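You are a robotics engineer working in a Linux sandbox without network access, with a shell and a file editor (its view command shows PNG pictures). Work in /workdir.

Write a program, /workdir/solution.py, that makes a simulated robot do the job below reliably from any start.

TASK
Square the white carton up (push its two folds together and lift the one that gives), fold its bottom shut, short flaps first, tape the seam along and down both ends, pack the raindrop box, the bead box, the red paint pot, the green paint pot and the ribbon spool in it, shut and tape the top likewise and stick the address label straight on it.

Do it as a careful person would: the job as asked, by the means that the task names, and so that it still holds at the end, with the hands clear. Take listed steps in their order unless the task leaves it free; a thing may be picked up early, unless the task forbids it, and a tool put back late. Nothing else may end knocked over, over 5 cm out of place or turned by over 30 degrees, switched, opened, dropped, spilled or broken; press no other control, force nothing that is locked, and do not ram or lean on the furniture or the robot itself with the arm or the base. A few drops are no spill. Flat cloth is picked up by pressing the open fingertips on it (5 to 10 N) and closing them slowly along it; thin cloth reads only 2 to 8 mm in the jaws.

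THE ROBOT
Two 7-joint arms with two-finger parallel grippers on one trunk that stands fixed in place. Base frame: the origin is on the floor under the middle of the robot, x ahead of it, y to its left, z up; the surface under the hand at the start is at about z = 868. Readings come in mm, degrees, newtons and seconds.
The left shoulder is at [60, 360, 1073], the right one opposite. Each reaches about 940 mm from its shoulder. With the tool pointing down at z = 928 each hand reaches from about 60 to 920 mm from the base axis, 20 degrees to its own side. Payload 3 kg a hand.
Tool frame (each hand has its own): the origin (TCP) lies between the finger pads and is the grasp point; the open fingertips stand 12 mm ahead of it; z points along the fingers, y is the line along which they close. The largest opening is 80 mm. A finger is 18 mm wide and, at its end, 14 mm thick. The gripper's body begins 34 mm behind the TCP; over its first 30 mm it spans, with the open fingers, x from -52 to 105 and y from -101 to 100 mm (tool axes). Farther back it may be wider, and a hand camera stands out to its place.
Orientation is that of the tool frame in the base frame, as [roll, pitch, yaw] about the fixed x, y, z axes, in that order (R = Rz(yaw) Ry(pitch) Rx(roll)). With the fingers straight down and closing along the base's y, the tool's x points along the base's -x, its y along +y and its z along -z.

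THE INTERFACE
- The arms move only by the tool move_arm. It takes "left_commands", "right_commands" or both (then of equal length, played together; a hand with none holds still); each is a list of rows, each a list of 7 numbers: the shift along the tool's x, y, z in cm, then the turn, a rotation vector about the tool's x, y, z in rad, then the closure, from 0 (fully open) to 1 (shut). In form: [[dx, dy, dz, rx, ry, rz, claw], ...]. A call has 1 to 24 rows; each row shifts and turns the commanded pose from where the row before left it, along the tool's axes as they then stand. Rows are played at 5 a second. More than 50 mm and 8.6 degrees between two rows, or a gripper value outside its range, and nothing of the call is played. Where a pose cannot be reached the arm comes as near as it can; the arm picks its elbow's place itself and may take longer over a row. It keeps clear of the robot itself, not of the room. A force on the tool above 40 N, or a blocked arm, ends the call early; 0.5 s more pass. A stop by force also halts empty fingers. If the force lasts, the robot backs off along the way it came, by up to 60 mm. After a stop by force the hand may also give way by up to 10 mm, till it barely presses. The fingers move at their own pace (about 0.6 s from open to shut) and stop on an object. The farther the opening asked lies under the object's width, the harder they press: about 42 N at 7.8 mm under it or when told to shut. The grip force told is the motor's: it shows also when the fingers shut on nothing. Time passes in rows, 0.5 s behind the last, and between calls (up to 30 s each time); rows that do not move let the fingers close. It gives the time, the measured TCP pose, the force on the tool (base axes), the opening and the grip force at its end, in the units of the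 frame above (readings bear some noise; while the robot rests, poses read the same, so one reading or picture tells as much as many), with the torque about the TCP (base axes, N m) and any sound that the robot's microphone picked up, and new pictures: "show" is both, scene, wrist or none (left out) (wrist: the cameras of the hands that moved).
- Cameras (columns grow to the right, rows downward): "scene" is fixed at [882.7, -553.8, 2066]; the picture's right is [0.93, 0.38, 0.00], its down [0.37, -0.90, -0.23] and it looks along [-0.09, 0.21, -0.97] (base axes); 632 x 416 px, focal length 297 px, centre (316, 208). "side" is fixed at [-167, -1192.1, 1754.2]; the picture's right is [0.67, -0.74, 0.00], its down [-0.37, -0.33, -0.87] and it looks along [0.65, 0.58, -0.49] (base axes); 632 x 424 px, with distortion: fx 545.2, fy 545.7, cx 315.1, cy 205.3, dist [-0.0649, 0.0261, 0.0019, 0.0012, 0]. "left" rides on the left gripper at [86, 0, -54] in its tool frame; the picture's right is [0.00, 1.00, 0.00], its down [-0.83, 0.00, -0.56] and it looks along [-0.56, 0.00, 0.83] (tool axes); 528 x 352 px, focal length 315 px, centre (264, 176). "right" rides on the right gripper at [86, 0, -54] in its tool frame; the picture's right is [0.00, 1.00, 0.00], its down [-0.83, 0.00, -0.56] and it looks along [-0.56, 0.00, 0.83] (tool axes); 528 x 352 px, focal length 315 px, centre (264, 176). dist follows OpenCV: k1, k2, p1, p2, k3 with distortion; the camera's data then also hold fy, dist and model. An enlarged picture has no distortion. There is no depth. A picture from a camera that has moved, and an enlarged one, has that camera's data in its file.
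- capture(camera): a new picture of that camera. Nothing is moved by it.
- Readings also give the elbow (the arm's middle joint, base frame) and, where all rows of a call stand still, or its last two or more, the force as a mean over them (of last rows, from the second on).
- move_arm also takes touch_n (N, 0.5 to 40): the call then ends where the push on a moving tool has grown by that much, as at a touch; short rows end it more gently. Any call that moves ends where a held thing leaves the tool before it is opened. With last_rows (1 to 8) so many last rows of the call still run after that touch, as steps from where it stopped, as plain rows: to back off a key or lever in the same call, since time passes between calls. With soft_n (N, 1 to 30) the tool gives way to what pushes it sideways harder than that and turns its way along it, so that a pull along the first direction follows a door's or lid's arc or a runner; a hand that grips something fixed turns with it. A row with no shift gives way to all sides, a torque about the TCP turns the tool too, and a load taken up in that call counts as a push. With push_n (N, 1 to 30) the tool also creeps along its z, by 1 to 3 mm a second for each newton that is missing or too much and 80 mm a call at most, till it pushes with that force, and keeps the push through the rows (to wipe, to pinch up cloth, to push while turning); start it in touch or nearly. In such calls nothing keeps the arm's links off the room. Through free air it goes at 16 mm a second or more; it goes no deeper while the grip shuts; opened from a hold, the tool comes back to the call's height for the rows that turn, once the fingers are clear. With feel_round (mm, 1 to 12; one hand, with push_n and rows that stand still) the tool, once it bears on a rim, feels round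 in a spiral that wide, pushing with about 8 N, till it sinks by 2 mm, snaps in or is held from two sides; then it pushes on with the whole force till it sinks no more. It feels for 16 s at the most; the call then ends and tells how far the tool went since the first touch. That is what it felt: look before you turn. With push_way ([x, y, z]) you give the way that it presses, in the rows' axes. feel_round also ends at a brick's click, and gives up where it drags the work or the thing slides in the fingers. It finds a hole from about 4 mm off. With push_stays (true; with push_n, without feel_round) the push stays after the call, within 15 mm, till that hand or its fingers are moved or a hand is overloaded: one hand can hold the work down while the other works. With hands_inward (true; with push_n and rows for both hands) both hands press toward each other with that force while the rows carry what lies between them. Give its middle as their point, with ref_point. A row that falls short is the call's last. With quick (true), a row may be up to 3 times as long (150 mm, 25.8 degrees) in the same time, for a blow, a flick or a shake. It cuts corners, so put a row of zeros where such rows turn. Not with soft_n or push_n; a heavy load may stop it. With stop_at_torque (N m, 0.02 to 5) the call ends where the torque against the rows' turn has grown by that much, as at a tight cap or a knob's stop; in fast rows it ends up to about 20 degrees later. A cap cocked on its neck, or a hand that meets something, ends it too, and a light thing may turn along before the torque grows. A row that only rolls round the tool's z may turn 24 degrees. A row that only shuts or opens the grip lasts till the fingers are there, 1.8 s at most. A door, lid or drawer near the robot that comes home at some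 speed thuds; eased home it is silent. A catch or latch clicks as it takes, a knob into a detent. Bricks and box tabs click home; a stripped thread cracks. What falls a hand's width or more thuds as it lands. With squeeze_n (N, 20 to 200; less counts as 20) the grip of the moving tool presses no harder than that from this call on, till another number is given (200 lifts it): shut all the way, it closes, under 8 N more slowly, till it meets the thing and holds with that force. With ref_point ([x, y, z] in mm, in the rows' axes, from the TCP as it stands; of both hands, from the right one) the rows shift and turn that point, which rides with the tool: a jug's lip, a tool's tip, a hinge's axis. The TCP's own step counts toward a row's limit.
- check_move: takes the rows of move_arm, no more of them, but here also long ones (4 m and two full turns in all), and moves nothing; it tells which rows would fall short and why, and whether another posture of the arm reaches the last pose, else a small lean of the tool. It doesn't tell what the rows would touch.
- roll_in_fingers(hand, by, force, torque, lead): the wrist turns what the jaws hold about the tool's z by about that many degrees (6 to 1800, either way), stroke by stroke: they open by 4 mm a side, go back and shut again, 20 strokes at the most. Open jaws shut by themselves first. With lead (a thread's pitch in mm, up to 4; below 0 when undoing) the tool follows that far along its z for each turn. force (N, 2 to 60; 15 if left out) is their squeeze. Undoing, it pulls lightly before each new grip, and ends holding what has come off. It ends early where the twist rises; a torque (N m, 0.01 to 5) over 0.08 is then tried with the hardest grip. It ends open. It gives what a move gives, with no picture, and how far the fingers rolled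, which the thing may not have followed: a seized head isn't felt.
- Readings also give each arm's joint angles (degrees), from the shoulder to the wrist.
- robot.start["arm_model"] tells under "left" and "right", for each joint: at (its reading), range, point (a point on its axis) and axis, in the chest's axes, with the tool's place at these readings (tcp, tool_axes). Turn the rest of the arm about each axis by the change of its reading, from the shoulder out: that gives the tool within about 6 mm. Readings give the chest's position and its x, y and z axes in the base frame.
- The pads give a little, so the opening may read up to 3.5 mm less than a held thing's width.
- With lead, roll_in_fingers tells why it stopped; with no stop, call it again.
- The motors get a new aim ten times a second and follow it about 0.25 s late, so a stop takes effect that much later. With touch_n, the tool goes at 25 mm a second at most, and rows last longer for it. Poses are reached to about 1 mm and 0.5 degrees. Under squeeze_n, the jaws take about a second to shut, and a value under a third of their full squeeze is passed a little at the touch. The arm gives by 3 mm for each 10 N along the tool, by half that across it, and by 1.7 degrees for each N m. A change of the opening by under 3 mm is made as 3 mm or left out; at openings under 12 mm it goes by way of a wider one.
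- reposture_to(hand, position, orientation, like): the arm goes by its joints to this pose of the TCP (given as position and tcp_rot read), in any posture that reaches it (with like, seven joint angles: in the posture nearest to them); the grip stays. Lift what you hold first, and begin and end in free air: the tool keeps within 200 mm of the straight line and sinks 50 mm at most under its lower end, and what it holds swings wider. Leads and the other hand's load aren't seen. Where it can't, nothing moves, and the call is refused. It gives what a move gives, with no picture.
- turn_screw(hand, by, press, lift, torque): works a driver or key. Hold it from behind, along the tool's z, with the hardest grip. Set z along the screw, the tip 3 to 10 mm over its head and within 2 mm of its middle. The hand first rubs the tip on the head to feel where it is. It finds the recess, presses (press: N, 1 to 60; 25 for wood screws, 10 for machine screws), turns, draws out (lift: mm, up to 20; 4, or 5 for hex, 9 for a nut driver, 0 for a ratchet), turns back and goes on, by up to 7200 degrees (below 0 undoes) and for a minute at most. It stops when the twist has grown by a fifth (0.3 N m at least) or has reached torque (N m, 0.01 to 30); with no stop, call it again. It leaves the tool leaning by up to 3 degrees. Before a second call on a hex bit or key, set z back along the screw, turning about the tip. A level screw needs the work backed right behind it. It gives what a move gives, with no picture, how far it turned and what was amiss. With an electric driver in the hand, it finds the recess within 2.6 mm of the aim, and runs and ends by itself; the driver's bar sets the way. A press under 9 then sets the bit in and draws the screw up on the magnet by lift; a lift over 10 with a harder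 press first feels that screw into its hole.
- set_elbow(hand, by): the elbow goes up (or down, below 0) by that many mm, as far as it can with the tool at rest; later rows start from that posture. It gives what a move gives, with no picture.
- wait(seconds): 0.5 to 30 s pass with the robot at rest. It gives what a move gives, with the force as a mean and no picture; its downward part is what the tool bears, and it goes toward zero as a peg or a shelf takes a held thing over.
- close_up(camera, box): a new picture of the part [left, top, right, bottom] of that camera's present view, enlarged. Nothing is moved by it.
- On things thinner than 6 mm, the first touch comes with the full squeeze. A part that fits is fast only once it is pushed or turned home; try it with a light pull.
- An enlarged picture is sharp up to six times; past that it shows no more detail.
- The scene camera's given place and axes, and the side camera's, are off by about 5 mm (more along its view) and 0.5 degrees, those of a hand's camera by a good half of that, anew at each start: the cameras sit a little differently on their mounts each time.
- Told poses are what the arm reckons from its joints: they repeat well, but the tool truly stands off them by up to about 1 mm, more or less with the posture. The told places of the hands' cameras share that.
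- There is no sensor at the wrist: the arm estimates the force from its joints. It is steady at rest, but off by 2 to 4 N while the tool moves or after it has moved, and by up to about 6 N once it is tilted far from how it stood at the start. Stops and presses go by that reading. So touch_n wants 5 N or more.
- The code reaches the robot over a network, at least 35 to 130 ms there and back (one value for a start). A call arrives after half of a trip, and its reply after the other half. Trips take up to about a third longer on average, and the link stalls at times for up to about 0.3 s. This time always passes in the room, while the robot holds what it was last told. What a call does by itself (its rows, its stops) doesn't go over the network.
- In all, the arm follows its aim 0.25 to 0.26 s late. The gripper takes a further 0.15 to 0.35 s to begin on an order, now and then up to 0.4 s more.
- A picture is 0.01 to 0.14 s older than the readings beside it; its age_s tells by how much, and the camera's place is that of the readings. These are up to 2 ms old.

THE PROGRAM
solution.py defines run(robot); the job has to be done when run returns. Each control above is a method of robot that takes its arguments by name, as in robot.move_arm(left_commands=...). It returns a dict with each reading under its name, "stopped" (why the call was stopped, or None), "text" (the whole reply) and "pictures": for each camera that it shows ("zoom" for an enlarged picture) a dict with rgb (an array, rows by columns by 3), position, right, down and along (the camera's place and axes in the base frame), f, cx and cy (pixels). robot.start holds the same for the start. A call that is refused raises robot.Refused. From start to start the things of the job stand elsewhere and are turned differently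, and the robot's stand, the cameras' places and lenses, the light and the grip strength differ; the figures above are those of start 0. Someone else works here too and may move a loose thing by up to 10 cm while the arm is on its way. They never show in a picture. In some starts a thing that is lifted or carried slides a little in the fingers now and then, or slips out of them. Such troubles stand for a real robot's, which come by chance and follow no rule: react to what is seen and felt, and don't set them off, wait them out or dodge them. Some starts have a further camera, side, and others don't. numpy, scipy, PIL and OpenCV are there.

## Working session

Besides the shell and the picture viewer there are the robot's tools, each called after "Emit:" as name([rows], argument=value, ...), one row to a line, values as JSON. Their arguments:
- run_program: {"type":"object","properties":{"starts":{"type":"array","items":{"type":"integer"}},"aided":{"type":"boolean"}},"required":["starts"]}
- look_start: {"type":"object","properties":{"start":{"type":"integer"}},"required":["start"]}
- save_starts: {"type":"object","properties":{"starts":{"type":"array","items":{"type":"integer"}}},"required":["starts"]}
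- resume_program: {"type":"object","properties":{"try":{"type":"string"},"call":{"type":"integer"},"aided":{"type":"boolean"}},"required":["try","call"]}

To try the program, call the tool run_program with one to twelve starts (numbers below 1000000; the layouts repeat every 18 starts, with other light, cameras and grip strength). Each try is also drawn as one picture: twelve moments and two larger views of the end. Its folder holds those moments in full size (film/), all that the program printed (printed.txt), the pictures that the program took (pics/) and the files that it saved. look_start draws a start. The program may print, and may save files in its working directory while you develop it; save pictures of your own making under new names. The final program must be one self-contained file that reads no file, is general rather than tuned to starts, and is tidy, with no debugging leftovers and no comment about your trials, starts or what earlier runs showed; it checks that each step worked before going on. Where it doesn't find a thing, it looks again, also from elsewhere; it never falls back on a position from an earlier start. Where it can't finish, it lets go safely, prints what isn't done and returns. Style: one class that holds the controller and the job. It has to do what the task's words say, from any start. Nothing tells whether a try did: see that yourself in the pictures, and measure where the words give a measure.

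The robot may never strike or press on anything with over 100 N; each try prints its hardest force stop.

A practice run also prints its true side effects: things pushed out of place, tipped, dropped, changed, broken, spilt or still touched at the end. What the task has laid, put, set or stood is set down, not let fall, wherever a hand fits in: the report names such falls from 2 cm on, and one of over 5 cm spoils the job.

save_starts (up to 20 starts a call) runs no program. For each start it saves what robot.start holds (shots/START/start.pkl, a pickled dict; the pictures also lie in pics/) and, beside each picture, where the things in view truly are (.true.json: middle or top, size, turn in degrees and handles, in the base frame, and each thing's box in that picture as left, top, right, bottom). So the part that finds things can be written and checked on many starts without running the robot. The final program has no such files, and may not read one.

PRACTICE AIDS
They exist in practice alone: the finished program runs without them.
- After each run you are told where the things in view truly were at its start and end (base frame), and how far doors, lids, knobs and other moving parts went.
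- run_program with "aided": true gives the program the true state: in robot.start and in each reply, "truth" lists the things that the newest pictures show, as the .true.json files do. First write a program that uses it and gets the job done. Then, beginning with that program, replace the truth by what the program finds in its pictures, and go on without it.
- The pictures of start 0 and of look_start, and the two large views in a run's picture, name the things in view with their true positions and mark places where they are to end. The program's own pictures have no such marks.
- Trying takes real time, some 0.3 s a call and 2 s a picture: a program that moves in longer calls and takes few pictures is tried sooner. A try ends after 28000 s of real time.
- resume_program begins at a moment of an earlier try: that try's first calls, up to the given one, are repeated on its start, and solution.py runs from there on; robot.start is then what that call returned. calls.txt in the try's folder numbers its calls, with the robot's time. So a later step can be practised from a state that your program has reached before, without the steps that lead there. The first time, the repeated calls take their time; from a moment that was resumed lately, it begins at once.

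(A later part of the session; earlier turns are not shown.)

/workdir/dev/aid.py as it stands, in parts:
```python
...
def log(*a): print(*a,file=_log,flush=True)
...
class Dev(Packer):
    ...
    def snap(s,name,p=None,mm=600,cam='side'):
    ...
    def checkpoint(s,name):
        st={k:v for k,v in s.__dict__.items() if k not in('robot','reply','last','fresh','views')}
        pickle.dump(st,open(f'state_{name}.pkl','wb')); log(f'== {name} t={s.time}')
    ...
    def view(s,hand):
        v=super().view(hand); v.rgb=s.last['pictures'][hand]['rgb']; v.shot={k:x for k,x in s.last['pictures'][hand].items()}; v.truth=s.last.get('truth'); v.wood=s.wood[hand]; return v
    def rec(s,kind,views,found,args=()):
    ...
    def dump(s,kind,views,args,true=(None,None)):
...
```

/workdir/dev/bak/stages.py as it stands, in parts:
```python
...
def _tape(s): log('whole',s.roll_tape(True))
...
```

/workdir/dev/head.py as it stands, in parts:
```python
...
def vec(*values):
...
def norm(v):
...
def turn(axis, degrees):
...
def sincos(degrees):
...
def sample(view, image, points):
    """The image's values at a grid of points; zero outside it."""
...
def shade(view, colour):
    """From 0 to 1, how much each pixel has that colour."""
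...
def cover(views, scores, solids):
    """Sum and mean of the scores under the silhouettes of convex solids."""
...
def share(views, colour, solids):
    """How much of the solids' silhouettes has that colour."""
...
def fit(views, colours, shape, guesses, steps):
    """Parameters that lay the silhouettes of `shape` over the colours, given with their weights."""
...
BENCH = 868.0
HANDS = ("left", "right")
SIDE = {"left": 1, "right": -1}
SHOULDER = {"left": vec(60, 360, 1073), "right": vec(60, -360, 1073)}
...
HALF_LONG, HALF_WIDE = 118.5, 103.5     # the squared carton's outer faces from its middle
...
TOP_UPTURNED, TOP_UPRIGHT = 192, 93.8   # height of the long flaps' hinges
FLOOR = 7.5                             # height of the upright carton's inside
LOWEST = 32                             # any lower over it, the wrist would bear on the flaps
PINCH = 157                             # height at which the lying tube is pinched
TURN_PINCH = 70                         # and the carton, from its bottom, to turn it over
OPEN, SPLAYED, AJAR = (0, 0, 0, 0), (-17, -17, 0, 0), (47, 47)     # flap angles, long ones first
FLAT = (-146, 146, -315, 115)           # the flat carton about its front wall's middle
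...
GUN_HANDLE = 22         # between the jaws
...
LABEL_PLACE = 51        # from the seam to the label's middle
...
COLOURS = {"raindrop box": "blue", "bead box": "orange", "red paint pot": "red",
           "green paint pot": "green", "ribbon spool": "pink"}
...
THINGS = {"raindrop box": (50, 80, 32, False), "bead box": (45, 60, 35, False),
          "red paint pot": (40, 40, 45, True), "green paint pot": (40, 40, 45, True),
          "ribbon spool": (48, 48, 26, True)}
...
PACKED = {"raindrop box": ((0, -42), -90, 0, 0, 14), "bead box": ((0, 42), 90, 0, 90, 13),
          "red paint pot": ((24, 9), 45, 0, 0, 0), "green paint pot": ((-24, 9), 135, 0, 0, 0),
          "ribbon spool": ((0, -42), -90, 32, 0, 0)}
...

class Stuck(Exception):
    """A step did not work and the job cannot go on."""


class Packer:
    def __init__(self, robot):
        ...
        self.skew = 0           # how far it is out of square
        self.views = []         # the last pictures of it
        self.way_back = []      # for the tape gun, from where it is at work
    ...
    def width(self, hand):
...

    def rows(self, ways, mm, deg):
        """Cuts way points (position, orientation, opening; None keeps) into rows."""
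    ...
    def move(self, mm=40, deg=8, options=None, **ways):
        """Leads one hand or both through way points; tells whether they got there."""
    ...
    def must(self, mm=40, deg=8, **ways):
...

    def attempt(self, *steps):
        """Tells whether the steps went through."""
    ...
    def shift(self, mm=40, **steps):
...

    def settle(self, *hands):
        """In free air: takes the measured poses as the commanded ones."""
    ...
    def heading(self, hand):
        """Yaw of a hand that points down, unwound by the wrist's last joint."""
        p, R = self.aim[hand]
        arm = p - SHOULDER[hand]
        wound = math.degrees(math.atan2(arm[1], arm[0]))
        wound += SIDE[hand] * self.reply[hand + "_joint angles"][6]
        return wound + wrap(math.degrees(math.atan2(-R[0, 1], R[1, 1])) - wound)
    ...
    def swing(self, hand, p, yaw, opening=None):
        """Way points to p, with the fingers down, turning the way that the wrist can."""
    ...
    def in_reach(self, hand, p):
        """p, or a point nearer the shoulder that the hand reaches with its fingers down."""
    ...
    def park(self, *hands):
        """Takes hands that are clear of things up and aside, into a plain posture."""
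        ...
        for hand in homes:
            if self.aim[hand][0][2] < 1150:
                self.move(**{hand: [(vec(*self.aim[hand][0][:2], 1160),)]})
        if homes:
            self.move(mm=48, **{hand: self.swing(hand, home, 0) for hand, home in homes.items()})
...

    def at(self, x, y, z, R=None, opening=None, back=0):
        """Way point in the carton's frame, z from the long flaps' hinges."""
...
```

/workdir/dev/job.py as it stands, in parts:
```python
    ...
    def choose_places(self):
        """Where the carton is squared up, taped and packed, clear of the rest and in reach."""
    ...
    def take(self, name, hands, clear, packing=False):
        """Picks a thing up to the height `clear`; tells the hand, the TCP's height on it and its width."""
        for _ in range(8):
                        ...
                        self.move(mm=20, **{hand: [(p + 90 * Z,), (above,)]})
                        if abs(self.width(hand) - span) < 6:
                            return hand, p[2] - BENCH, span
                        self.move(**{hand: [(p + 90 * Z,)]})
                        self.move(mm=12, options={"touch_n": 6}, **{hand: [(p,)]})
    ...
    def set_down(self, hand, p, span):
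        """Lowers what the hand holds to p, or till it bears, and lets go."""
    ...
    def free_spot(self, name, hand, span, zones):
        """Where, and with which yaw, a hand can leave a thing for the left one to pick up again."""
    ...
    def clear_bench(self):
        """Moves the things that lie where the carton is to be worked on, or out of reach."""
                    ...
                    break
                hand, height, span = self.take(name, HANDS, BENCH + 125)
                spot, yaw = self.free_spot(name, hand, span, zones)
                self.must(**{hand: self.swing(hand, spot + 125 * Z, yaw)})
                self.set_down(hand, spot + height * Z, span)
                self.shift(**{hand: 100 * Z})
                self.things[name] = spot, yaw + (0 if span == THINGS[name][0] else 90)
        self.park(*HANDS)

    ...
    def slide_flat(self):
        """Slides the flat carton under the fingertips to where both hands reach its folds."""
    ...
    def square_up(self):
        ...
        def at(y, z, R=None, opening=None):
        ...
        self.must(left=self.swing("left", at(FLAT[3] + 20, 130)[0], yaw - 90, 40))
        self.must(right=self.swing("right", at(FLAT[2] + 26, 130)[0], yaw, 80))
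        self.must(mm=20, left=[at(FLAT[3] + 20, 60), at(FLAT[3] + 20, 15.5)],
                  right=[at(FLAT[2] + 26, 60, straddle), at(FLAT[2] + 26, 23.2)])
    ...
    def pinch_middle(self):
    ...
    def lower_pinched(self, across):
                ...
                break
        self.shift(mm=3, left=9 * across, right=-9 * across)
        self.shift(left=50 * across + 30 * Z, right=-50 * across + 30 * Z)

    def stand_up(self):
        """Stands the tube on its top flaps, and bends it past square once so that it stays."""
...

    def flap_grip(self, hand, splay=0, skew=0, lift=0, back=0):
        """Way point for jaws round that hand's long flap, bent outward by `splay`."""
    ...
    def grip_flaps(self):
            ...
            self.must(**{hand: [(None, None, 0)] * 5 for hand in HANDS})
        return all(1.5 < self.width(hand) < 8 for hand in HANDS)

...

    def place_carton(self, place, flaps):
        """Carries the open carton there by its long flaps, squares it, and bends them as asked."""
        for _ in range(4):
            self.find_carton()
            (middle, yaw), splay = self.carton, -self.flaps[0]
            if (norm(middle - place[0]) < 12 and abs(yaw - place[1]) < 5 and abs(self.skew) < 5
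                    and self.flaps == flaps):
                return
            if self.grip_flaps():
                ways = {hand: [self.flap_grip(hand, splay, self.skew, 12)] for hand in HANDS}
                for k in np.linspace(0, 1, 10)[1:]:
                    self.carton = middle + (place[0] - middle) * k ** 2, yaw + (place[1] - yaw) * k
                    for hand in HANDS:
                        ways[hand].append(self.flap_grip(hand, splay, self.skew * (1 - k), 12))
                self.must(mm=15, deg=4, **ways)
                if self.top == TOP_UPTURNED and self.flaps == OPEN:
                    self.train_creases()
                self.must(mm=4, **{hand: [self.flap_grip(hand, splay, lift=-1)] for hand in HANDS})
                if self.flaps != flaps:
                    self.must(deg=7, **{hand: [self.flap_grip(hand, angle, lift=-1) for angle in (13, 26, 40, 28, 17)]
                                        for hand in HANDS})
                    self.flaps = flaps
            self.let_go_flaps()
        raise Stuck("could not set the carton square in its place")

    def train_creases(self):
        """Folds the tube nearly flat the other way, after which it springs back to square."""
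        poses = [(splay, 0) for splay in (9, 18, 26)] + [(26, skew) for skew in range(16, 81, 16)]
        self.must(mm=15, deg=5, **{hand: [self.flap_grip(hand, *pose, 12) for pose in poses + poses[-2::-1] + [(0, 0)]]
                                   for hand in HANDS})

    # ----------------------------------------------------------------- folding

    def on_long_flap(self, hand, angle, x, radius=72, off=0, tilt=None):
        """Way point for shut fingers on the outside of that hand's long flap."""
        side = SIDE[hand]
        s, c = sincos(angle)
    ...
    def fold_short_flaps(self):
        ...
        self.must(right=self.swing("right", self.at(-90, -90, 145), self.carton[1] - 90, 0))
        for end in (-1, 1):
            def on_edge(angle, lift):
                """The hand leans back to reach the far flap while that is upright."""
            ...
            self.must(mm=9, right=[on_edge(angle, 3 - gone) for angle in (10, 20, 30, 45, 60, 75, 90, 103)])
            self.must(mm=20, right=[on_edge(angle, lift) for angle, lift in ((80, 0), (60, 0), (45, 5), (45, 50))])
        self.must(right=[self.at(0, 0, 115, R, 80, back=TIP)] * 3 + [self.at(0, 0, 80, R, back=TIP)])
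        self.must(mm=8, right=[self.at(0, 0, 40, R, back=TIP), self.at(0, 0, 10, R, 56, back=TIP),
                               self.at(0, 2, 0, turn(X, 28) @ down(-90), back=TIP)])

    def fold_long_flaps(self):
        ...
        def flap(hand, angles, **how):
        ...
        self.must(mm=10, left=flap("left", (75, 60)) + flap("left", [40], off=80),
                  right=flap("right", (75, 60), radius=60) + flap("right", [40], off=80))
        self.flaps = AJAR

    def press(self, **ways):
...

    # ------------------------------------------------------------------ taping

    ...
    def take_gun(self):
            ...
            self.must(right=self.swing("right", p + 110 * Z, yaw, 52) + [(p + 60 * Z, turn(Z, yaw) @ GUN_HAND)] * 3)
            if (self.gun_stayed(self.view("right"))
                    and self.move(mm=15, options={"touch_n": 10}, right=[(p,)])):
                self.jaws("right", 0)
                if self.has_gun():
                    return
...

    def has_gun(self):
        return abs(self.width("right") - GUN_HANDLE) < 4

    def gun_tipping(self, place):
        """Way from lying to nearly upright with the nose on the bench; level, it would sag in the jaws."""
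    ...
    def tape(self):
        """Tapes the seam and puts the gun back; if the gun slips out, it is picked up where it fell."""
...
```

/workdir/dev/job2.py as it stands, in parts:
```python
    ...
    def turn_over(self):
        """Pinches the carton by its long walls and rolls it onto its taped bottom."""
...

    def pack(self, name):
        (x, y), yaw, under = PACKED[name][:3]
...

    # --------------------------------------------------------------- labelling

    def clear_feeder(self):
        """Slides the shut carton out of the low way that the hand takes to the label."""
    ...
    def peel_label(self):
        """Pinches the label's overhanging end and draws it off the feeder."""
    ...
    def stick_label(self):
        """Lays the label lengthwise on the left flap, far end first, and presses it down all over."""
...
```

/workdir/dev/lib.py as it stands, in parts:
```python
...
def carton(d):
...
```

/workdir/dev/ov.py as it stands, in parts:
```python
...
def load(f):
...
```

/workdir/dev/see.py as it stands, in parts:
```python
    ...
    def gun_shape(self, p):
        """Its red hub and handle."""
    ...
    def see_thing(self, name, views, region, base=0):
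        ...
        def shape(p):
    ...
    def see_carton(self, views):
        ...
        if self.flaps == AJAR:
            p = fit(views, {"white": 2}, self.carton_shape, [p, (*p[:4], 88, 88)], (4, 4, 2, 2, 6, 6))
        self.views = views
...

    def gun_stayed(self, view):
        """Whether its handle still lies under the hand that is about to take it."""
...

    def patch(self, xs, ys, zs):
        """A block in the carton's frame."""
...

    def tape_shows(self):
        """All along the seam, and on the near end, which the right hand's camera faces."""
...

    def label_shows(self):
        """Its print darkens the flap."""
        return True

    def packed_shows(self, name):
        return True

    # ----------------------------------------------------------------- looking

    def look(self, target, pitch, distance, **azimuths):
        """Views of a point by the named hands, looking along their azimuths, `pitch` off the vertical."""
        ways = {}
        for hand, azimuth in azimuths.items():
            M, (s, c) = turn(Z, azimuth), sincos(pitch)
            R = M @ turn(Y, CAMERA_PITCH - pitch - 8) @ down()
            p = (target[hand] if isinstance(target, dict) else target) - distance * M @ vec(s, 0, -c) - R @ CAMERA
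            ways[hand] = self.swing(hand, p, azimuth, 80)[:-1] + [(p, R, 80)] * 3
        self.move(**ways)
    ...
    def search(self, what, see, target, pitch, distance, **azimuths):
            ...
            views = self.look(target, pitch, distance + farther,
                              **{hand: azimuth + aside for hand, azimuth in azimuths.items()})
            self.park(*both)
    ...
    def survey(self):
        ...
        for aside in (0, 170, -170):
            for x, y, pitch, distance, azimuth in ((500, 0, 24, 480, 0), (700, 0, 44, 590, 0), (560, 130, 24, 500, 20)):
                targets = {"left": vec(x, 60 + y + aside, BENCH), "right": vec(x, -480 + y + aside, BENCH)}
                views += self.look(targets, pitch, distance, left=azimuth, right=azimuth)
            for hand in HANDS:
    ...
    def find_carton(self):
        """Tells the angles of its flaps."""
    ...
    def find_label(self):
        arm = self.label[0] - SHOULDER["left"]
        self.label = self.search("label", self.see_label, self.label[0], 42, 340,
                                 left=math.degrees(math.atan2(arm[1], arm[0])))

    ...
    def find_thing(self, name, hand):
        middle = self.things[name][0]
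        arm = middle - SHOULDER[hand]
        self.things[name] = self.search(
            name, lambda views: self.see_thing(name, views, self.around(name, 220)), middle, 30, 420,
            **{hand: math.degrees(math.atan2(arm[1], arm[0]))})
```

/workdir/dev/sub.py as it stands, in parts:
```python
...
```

View /workdir/pics/s.png

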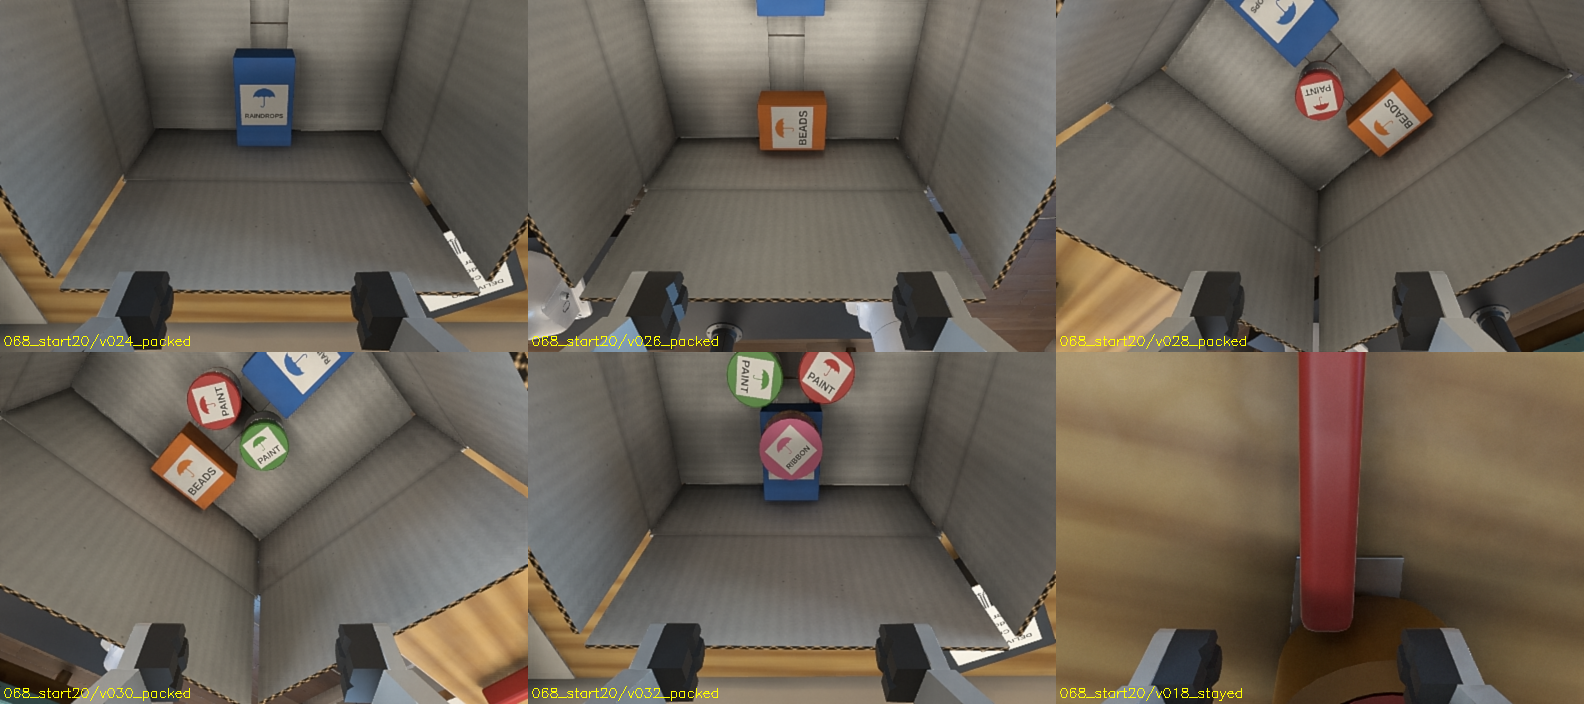

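```bash
cd /workdir/dev; cat > v7.py <<'E'
from ov import *
for f in sorted(glob.glob('/workdir/runs/068_start*/v*_packed.pkl')):
    d,p,V=load(f); print(f[23:30],d['args'][0][:5],[int(cover(V,[shade(V[0],COLOURS[n])],p.patch((-110,110),(-95,95),(-p.top,-40)))[0]) for n in THINGS],end='\n' if 'spool' in d['args'][0] else ' ')
for f in sorted(glob.glob('/workdir/runs/068_start*/v*_labelled.pkl')+glob.glob('/workdir/runs/068_start*/v*_tape.pkl')+glob.glob('/workdir/runs/064_start17/v034*')):
    d,p,V=load(f); g=np.array([[p.at(x,y,2) for x in range(-50,51,2)] for y in range(30,90,2)])
    print(f[18:38],[round(share(V,'tape',p.patch((x,x+50),(-10,10),(2,))),2) for x in(-100,-50,0,50)],round(share(V[1:],'tape',p.patch((-HALF_LONG,),(-10,10),(-40,-20))),2),'strip',round(share(V,'tape',p.patch((-45,45),(10,18),(2,))),2),'print',[round(float(sample(v,v.light,g).std()),3) for v in V])
for f in sorted(glob.glob('/workdir/runs/068_start*/v*_stayed.pkl')):
    d,p,V=load(f); b=vec(*p.gun[0][:2],p.gun[1]); q=fit(V,{'red':2},p.gun_shape,[b],(8,8,3)); print(q-b,round(share(V,'red',p.gun_shape(q)),2),end='; ')
E
python3 v7.py
```

```text
18/v026 raind [3742, 0, 0, 0, 0] 18/v029 bead  [1337, 1933, 0, 0, 0] 18/v031 red p [2291, 2020, 725, 0, 8] 18/v033 green [2352, 2010, 938, 1174, 18] 18/v035 ribbo [1871, 0, 835, 1352, 2216]
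20/v024 raind [3706, 0, 0, 0, 0] 20/v026 bead  [1045, 1914, 0, 0, 0] 20/v028 red p [2442, 2151, 760, 0, 8] 20/v030 green [2446, 2014, 975, 1132, 9] 20/v032 ribbo [1805, 0, 859, 1376, 2064]
21/v024 raind [3758, 0, 0, 0, 0] 21/v027 bead  [1065, 1934, 0, 0, 0] 21/v029 red p [2316, 2077, 786, 0, 18] 21/v031 green [2296, 1855, 1035, 1142, 4] 21/v033 ribbo [1869, 0, 925, 1282, 1960]
start17/v034_carton. [0.91, 0.49, 0.55, 0.88] 0.99 strip 0.0 print [0.12, 0.139]
start18/v021_tape.pk [1.0, 1.0, 1.0, 1.0] 0.99 strip 1.0 print [0.007, 0.01]
start18/v043_tape.pk [1.0, 1.0, 1.0, 1.0] 0.99 strip 1.0 print [0.006, 0.007]
start18/v046_labelle [0.95, 0.74, 0.73, 0.94] 0.99 strip 0.0 print [0.08, 0.109]
start20/v020_tape.pk [1.0, 1.0, 1.0, 1.0] 0.99 strip 1.0 print [0.009, 0.015]
start20/v040_tape.pk [1.0, 1.0, 1.0, 1.0] 0.99 strip 0.96 print [0.008, 0.012]
start21/v020_tape.pk [1.0, 1.0, 1.0, 1.0] 0.99 strip 1.0 print [0.013, 0.009]
start21/v041_tape.pk [1.0, 1.0, 1.0, 1.0] 0.99 strip 1.0 print [0.009, 0.007]
[ 7.1 -0.6 -0.3] 0.91; [ 8.9  0.1 -0.5] 0.91; [ 2.1  2.1 -0.6] 0.88; [ 3.8  1.6 -0.3] 0.86; [ 3.4 -0.6 -0.4] 0.88; [ 3.2 -0.2 -0.5] 0.9; 
```

```bash
cd /workdir/dev; python3 - <<'E'
from sub import sub
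# ---- generic checks
s=open('see.py').read()
i=s.index('    def gun_stayed'); j=s.index('    def patch')
s=s[:i]+'''    def stayed(self, place, shape, colour, *hands):
        """Whether a thing still lies under the hands that are about to take it."""
        views, before = [self.view(hand) for hand in hands], vec(*place[0][:2], place[1])
        p = fit(views, {colour: 2}, shape, [before], (8, 8, 3))
        return share(views, colour, shape(p)) > 0.6 and (abs(p - before) < (16, 12, 5)).all()

'''+s[j:]
i=s.index('    def label_shows'); j=s.index('    # ----------------------------------------------------------------- looking')
s=s[:i]+'''    def label_shows(self):
        """Its print makes the flap's light uneven."""
        grid = np.array([[self.at(x, LABEL_PLACE + y, 2) for x in range(-50, 51, 2)] for y in range(-20, 40, 2)])
        return all(sample(view, view.light, grid).std() > 0.04 for view in self.views)

    def lies_inside(self, name):
        """Looks down into the open carton for a thing's colour."""
        view, = self.look(self.at(0, 0, 0), 5, 310, left=azimuth("left", self.carton[0]))
        return cover([view], [shade(view, COLOURS[name])], self.patch((-110, 110), (-95, 95), (-self.top, -40)))[0] > 150

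'''+s[j:]
open('see.py','w').write(s)
sub('see.py','''        arm = self.label[0] - SHOULDER["left"]
        self.label = self.search("label", self.see_label, self.label[0], 42, 340,
                                 left=math.degrees(math.atan2(arm[1], arm[0])))''','''        self.label = self.search("label", self.see_label, self.label[0], 42, 340, left=azimuth("left", self.label[0]))''')
sub('see.py','''        arm = middle - SHOULDER[hand]
        self.things[name] = self.search(
            name, lambda views: self.see_thing(name, views, self.around(name, 220)), middle, 30, 420,
            **{hand: math.degrees(math.atan2(arm[1], arm[0]))})''','''        self.things[name] = self.search(name, lambda views: self.see_thing(name, views, self.around(name, 220)),
                                        middle, 30, 420, **{hand: azimuth(hand, middle)})''')
s=open('see.py').read()
s=s.replace('pitch, distance, azimuth in ((500','pitch, distance, way in ((500').replace('left=azimuth, right=azimuth)','left=way, right=way)')
s=s.replace('''        for hand, azimuth in azimuths.items():
            M, (s, c) = turn(Z, azimuth), sincos(pitch)''','''        for hand, way in azimuths.items():
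            M, (s, c) = turn(Z, way), sincos(pitch)''').replace('self.swing(hand, p, azimuth, 80)','self.swing(hand, p, way, 80)').replace('{hand: azimuth + aside for hand, azimuth in azimuths.items()}','{hand: way + aside for hand, way in azimuths.items()}')
open('see.py','w').write(s)
sub('head.py','''class Stuck(''','''def azimuth(hand, p):
    """The direction from that hand's shoulder to p."""
    arm = p - SHOULDER[hand]
    return math.degrees(math.atan2(arm[1], arm[0]))


class Stuck(''')
sub('head.py','''        arm = p - SHOULDER[hand]
        wound = math.degrees(math.atan2(arm[1], arm[0]))
        wound += SIDE[hand] * self.reply[hand + "_joint angles"][6]''','''        wound = azimuth(hand, p) + SIDE[hand] * self.reply[hand + "_joint angles"][6]''')
sub('head.py','''        arm = p - SHOULDER[hand]
        middle = math.degrees(math.atan2(arm[1], arm[0])) - SIDE[hand] * 45''','''        middle = azimuth(hand, p) - SIDE[hand] * 45''')
sub('head.py','''    def at(self, x, y, z''','''    def withdraw(self):
        """After a setback: sets down what is pinched between the hands, draws them back and parks them."""
        self.settle(*HANDS)
        if self.pinch_half:
            sink = self.aim["left"][0][2] - BENCH - TURN_PINCH
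            self.move(mm=10, options={"touch_n": 6}, **{hand: [(self.aim[hand][0] - sink * Z,)] for hand in HANDS})
            self.pinch_half = None
        for hand in HANDS:
            p, R = self.aim[hand]
            self.move(mm=15, **{hand: [(None, None, max(self.opening[hand], 20))] * 3 + [(p - 60 * R[:, 2],)]})
        self.park(*HANDS)

    def at(self, x, y, z''')
sub('head.py','''        self.views = [] ''','''        self.pinch_half = None  # from its middle to the fingertips, while it is pinched
        self.views = [] ''')
sub('job.py','''self.gun_stayed(self.view("right"))''','''self.stayed(self.gun, self.gun_shape, "red", "right")''')
sub('job.py','''        self.must(right=self.swing("right", at(FLAT[2] + 26, 130)[0], yaw, 80))
''','''        self.must(right=self.swing("right", at(FLAT[2] + 26, 130)[0], yaw, 80) + [(None,)] * 2)
        if not self.stayed(self.flat, self.flat_shape, "white", *HANDS):
            raise Stuck("the flat carton has moved")
''')
sub('job.py','''        self.shift(mm=3, left=9 * across, right=-9 * across)
''','''        self.pinch_half = None
        self.shift(mm=3, left=9 * across, right=-9 * across)
''')
sub('job.py','''    def flap_grip(self''','''    def erect(self):
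        for _ in range(3):
            self.clear_bench()
            self.slide_flat()
            if self.attempt(self.square_up):
                self.stand_up()
                return
            self.withdraw()
        raise Stuck("could not square the carton up")

    def flap_grip(self''')
s=open('job.py').read()
i=s.index('    def place_carton'); j=s.index('    def train_creases')
s=s[:i]+'''    def place_carton(self, place, flaps):
        """Carries the open carton there by its long flaps, squares it, and bends them as asked."""
        for _ in range(6):
            self.find_carton()
            middle, yaw = self.carton
            if (norm(middle - place[0]) < 12 and abs(yaw - place[1]) < 5 and abs(self.skew) < 5
                    and self.flaps == flaps):
                return
            if not self.attempt(self.grip_flaps):
                self.withdraw()
                continue
            if not self.attempt(lambda: self.carry_by_flaps(place, flaps)):
                self.carton = vec(*self.pinch_middle()[0][:2], BENCH), self.heading("right")
            self.must(**{hand: [(None, None, 44)] * 4 for hand in HANDS})
            for hand in HANDS[::-1]:
                self.shift(**{hand: -75 * self.aim[hand][1][:, 2]})
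                self.park(hand)
        raise Stuck("could not set the carton square in its place")

    def carry_by_flaps(self, place, flaps):
        (middle, yaw), splay = self.carton, -self.flaps[0]
        ways = {hand: [self.flap_grip(hand, splay, self.skew, 12)] for hand in HANDS}
        for k in np.linspace(0, 1, 10)[1:]:
            self.carton = middle + (place[0] - middle) * k ** 2, yaw + (place[1] - yaw) * k
            for hand in HANDS:
                ways[hand].append(self.flap_grip(hand, splay, self.skew * (1 - k), 12))
        self.must(mm=15, deg=4, **ways)
        if self.top == TOP_UPTURNED and self.flaps == OPEN:
            self.train_creases()
        self.must(mm=4, **{hand: [self.flap_grip(hand, splay, lift=-1)] for hand in HANDS})
        if self.flaps != flaps:
            self.must(deg=7, **{hand: [self.flap_grip(hand, angle, lift=-1) for angle in (13, 26, 40, 28, 17)]
                                for hand in HANDS})
            self.flaps = flaps

'''+s[j:]
i=s.index('        return all(1.5 < self.width(hand) < 8'); j=s.index('    def place_carton')
s=s[:i]+'''        if not all(1.5 < self.width(hand) < 8 for hand in HANDS):
            raise Stuck("a long flap is not in the jaws")

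'''+s[j:]
open('job.py','w').write(s)
sub('job.py','''        for end in (-1, 1):
            def on_edge''','''        for end in (-1, 1)[len(OPEN) - len(self.flaps):]:
            def on_edge''')
sub('job.py','''((80, 0), (60, 0), (45, 5), (45, 50))])
''','''((80, 0), (60, 0), (45, 5), (45, 50))])
            self.flaps = self.flaps[:-1]
        self.flaps = AJAR
''')
sub('job.py','''flap("right", [40], off=80))
        self.flaps = AJAR
''','''flap("right", [40], off=80))
''')
sub('job.py','''    # ------------------------------------------------------------------ taping''','''    def fold_shut(self):
        self.place_carton(self.station, SPLAYED)
        for _ in range(3):
            folded = self.attempt(self.fold_short_flaps, self.fold_long_flaps)
            if not folded:
                self.withdraw()
            angles = self.find_carton()
            if folded and min(angles) > 30:
                return
        raise Stuck("could not fold the flaps in")

    # ------------------------------------------------------------------ taping''')
sub('see.py','''[p, (*p[:4], 88, 88)]''','''[(*p[:4], *pair) for pair in itertools.product((-15, 47, 88), repeat=2)]''')
s=open('job2.py').read()
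i=s.index('    def pack(self'); j=s.index('    # --------------------------------------------------------------- labelling')
s=s[:i]+'''    def put_in(self, name):
        """Takes a thing into the carton; where the way in is blocked, back to where it lay."""
        (x, y), yaw, under = PACKED[name][:3]
        _, height, span = self.take(name, ("left",), OVER_FLAPS, packing=True)
        lay, R = self.grasped
        p = self.at(x, y, FLOOR + under + height - self.top)
        if (self.move(mm=30, left=self.swing("left", vec(p[0], p[1], OVER_FLAPS), self.carton[1] + yaw))
                and self.move(options={"touch_n": 12}, left=[(p + 14 * Z,)])):
            self.set_down("left", p, span)
            if name == "bead box":
                z = FLOOR + height + 2 - self.top
                self.must(mm=8, left=[(self.at(x, 18, z),)] + [(None, None, 0)] * 4
                          + [(self.at(x, 42, z),), (self.at(x, 38, z),)] + [(None, None, span + 10)] * 4)
        elif self.holds("left", span):
            self.rise("left", OVER_FLAPS)
            self.must(mm=30, left=self.swing("left", self.in_reach("left", vec(*lay[:2], OVER_FLAPS)), R))
            self.set_down("left", lay, span)
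        else:
            self.things[name] = vec(*self.aim["left"][0][:2], BENCH), 0

    def pack(self, name):
        for _ in range(4):
            self.attempt(lambda: self.put_in(name))
            self.rise("left", OVER_FLAPS)
            if self.lies_inside(name):
                del self.things[name]
                return
            self.place_carton(self.packing, OPEN)
        raise Stuck(f"could not get the {name} into the carton")

'''+s[j:]
s+='''
    def put_label_on(self):
        self.clear_feeder()
        self.peel_label()
        self.stick_label()
        self.find_carton()
        if not self.label_shows():
            raise Stuck("the label is not seen on the carton")

    # ----------------------------------------------------------------- the job

    def work(self):
        steps = [("square the carton up", self.survey, self.choose_places, self.erect),
                 ("fold its bottom shut", self.fold_shut),
                 ("tape its bottom", self.tape),
                 ("turn it over", self.turn_over, lambda: self.place_carton(self.packing, OPEN)),
                 *((f"pack the {name}", lambda name=name: self.pack(name)) for name in THINGS),
                 ("fold its top shut", self.fold_shut),
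                 ("tape its top", self.tape),
                 ("stick the label on", self.put_label_on)]
        while steps and self.attempt(*steps[0][1:]):
            del steps[0]
        if steps:
            self.attempt(self.withdraw)
            print("Not done:", "; ".join(step[0] for step in steps))
        else:
            print("The carton is packed, taped and labelled.")
'''
s=s.replace("lay, R = self.grasped","lay, lay_yaw = self.grasped").replace("OVER_FLAPS)), R))","OVER_FLAPS)), lay_yaw))")
open('job2.py','w').write(s)
sub('head.py','''LOWEST = 32 ''','''OVER_FLAPS = BENCH + 244                # what hangs in the jaws there clears the open carton
LOWEST = 32 ''')
sub('head.py','''    def settle(self''','''    def rise(self, hand, z):
        """Straight up to that height, as far as the arm reaches."""
        p = self.aim[hand][0]
        if p[2] < z - 10:
            self.move(mm=25, **{hand: [(vec(p[0], p[1], z),)]})

    def settle(self''')
sub('head.py','''            if self.aim[hand][0][2] < 1150:
                self.move(**{hand: [(vec(*self.aim[hand][0][:2], 1160),)]})
''','''            self.rise(hand, 1160)
''')
sub('head.py','''    def rows(self''','''    def holds(self, hand, span):
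        return abs(self.width(hand) - span) < 5

    def rows(self''')
# take: tells the grasp
s=open('job.py').read()
s=s.replace('''        """Picks a thing up to the height `clear`; tells the hand, the TCP's height on it and its width."""''','''        """Picks a thing up to the height `clear`; tells the hand, the grasp and the thing's width in it."""''')
s=s.replace('''                        if abs(self.width(hand) - span) < 6:
                            return hand, p[2] - BENCH, span
''','''                        if self.holds(hand, span):
                            return hand, p, yaw, span
''')
s=s.replace('''                hand, height, span = self.take(name, HANDS, BENCH + 125)
                spot, yaw = self.free_spot(name, hand, span, zones)
                self.must(**{hand: self.swing(hand, spot + 125 * Z, yaw)})
                self.set_down(hand, spot + height * Z, span)
                self.shift(**{hand: 100 * Z})
                self.things[name] = spot, yaw + (0 if span == THINGS[name][0] else 90)
''','''                hand, p, _, span = self.take(name, HANDS, BENCH + 125)
                spot, yaw = self.free_spot(name, hand, span, zones)
                if self.move(**{hand: self.swing(hand, spot + 125 * Z, yaw)}) or self.holds(hand, span):
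                    self.attempt(lambda: self.set_down(hand, vec(*self.aim[hand][0][:2], p[2]), span))
                self.things[name] = vec(*self.aim[hand][0][:2], BENCH), yaw + (0 if span == THINGS[name][0] else 90)
                self.rise(hand, BENCH + 135)
                self.find_thing(name, hand)
''')
s=s.replace('''    def has_gun(self):
        return abs(self.width("right") - GUN_HANDLE) < 4

''','').replace('self.has_gun()','self.holds("right", GUN_HANDLE)')
open('job.py','w').write(s)
sub('job2.py','''        _, height, span = self.take(name, ("left",), OVER_FLAPS, packing=True)
        lay, lay_yaw = self.grasped
''','''        _, lay, lay_yaw, span = self.take(name, ("left",), OVER_FLAPS, packing=True)
        height = lay[2] - BENCH
''')
# ---- dev
s=open('aid.py').read()
i=s.index('    def gun_stayed'); j=s.index('    def tape_shows')
s=s[:i]+'''    def stayed(s,place,shape,colour,*hands):
        V=[s.view(h) for h in hands]; b=vec(*place[0][:2],place[1]); q=fit(V,{colour:2},shape,[b],(8,8,3)); s.dump('stayed',V,(place,colour)); sh=share(V,colour,shape(q))
        r=sh>.6 and (abs(q-b)<(16,12,5)).all(); log('STAYED' if r else 'NOTE not stayed',colour,q-b,round(sh,2)); return r
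'''+s[j:]
i=s.index('    def packed_shows'); j=s.index('    def attempt')
s=s[:i]+'''    def lies_inside(s,n):
        r=super().lies_inside(n); v=s.lastview; s.dump('packed',[v],(n,)); t=s.truth.get(n)
        if t: log('PACKED' if r else 'NOTE not inside',n,turn(Z,-s.carton[1])@(vec(*t['centre'])-s.carton[0]),t['yaw'],t.get('tilt'))
        return r
'''+s[j:]
s=s.replace("v.wood=s.wood[hand]; return v","v.wood=s.wood[hand]; s.lastview=v; return v").replace("'fresh','views')","'fresh','views','lastview')")
open('aid.py','w').write(s)
E
cat > stages.py <<'E'
def _plan(s): s.survey(); s.choose_places(); log('edge',s.edge,s.left_end,'station',s.station,'square',s.squaring[0],'pack',s.packing[0],'mount',s.mount)
def _pack(s):
    for n in THINGS: s.pack(n)
def _label(s):
    s.put_label_on(); s.dump('labelled',s.views,()); s.snap('label',None,450)
    t=s.truth.get('address label')
    if t: log('label',round(t['yaw']-s.carton[1]+90,1),t['tilt'],t['foot_top_z'],turn(Z,-s.carton[1])@(vec(*t['centre'])-s.at(0,0,0)))
STAGES=[('plan',_plan),('erect',lambda s:s.erect()),('shut',lambda s:s.fold_shut()),('tape',lambda s:s.tape()),('flip',lambda s:s.turn_over()),('aside',lambda s:s.place_carton(s.packing,OPEN)),('pack',_pack),
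 ('shut2',lambda s:s.fold_shut()),('tape2',lambda s:s.tape()),('label',_label)]
E
sed -i "s/if max(e\[:2\])<(8 if stage=='plan' else 4) and e\[2\]<2: continue/if max(e[:2])<(12 if stage=='plan' else 6) and e[2]<(8 if stage=='plan' else 2.5): continue/" T
python3 b.py Dev label; python3 -m pyflakes ../solution.py 2>/dev/null | head
```

```text
(no output)
```

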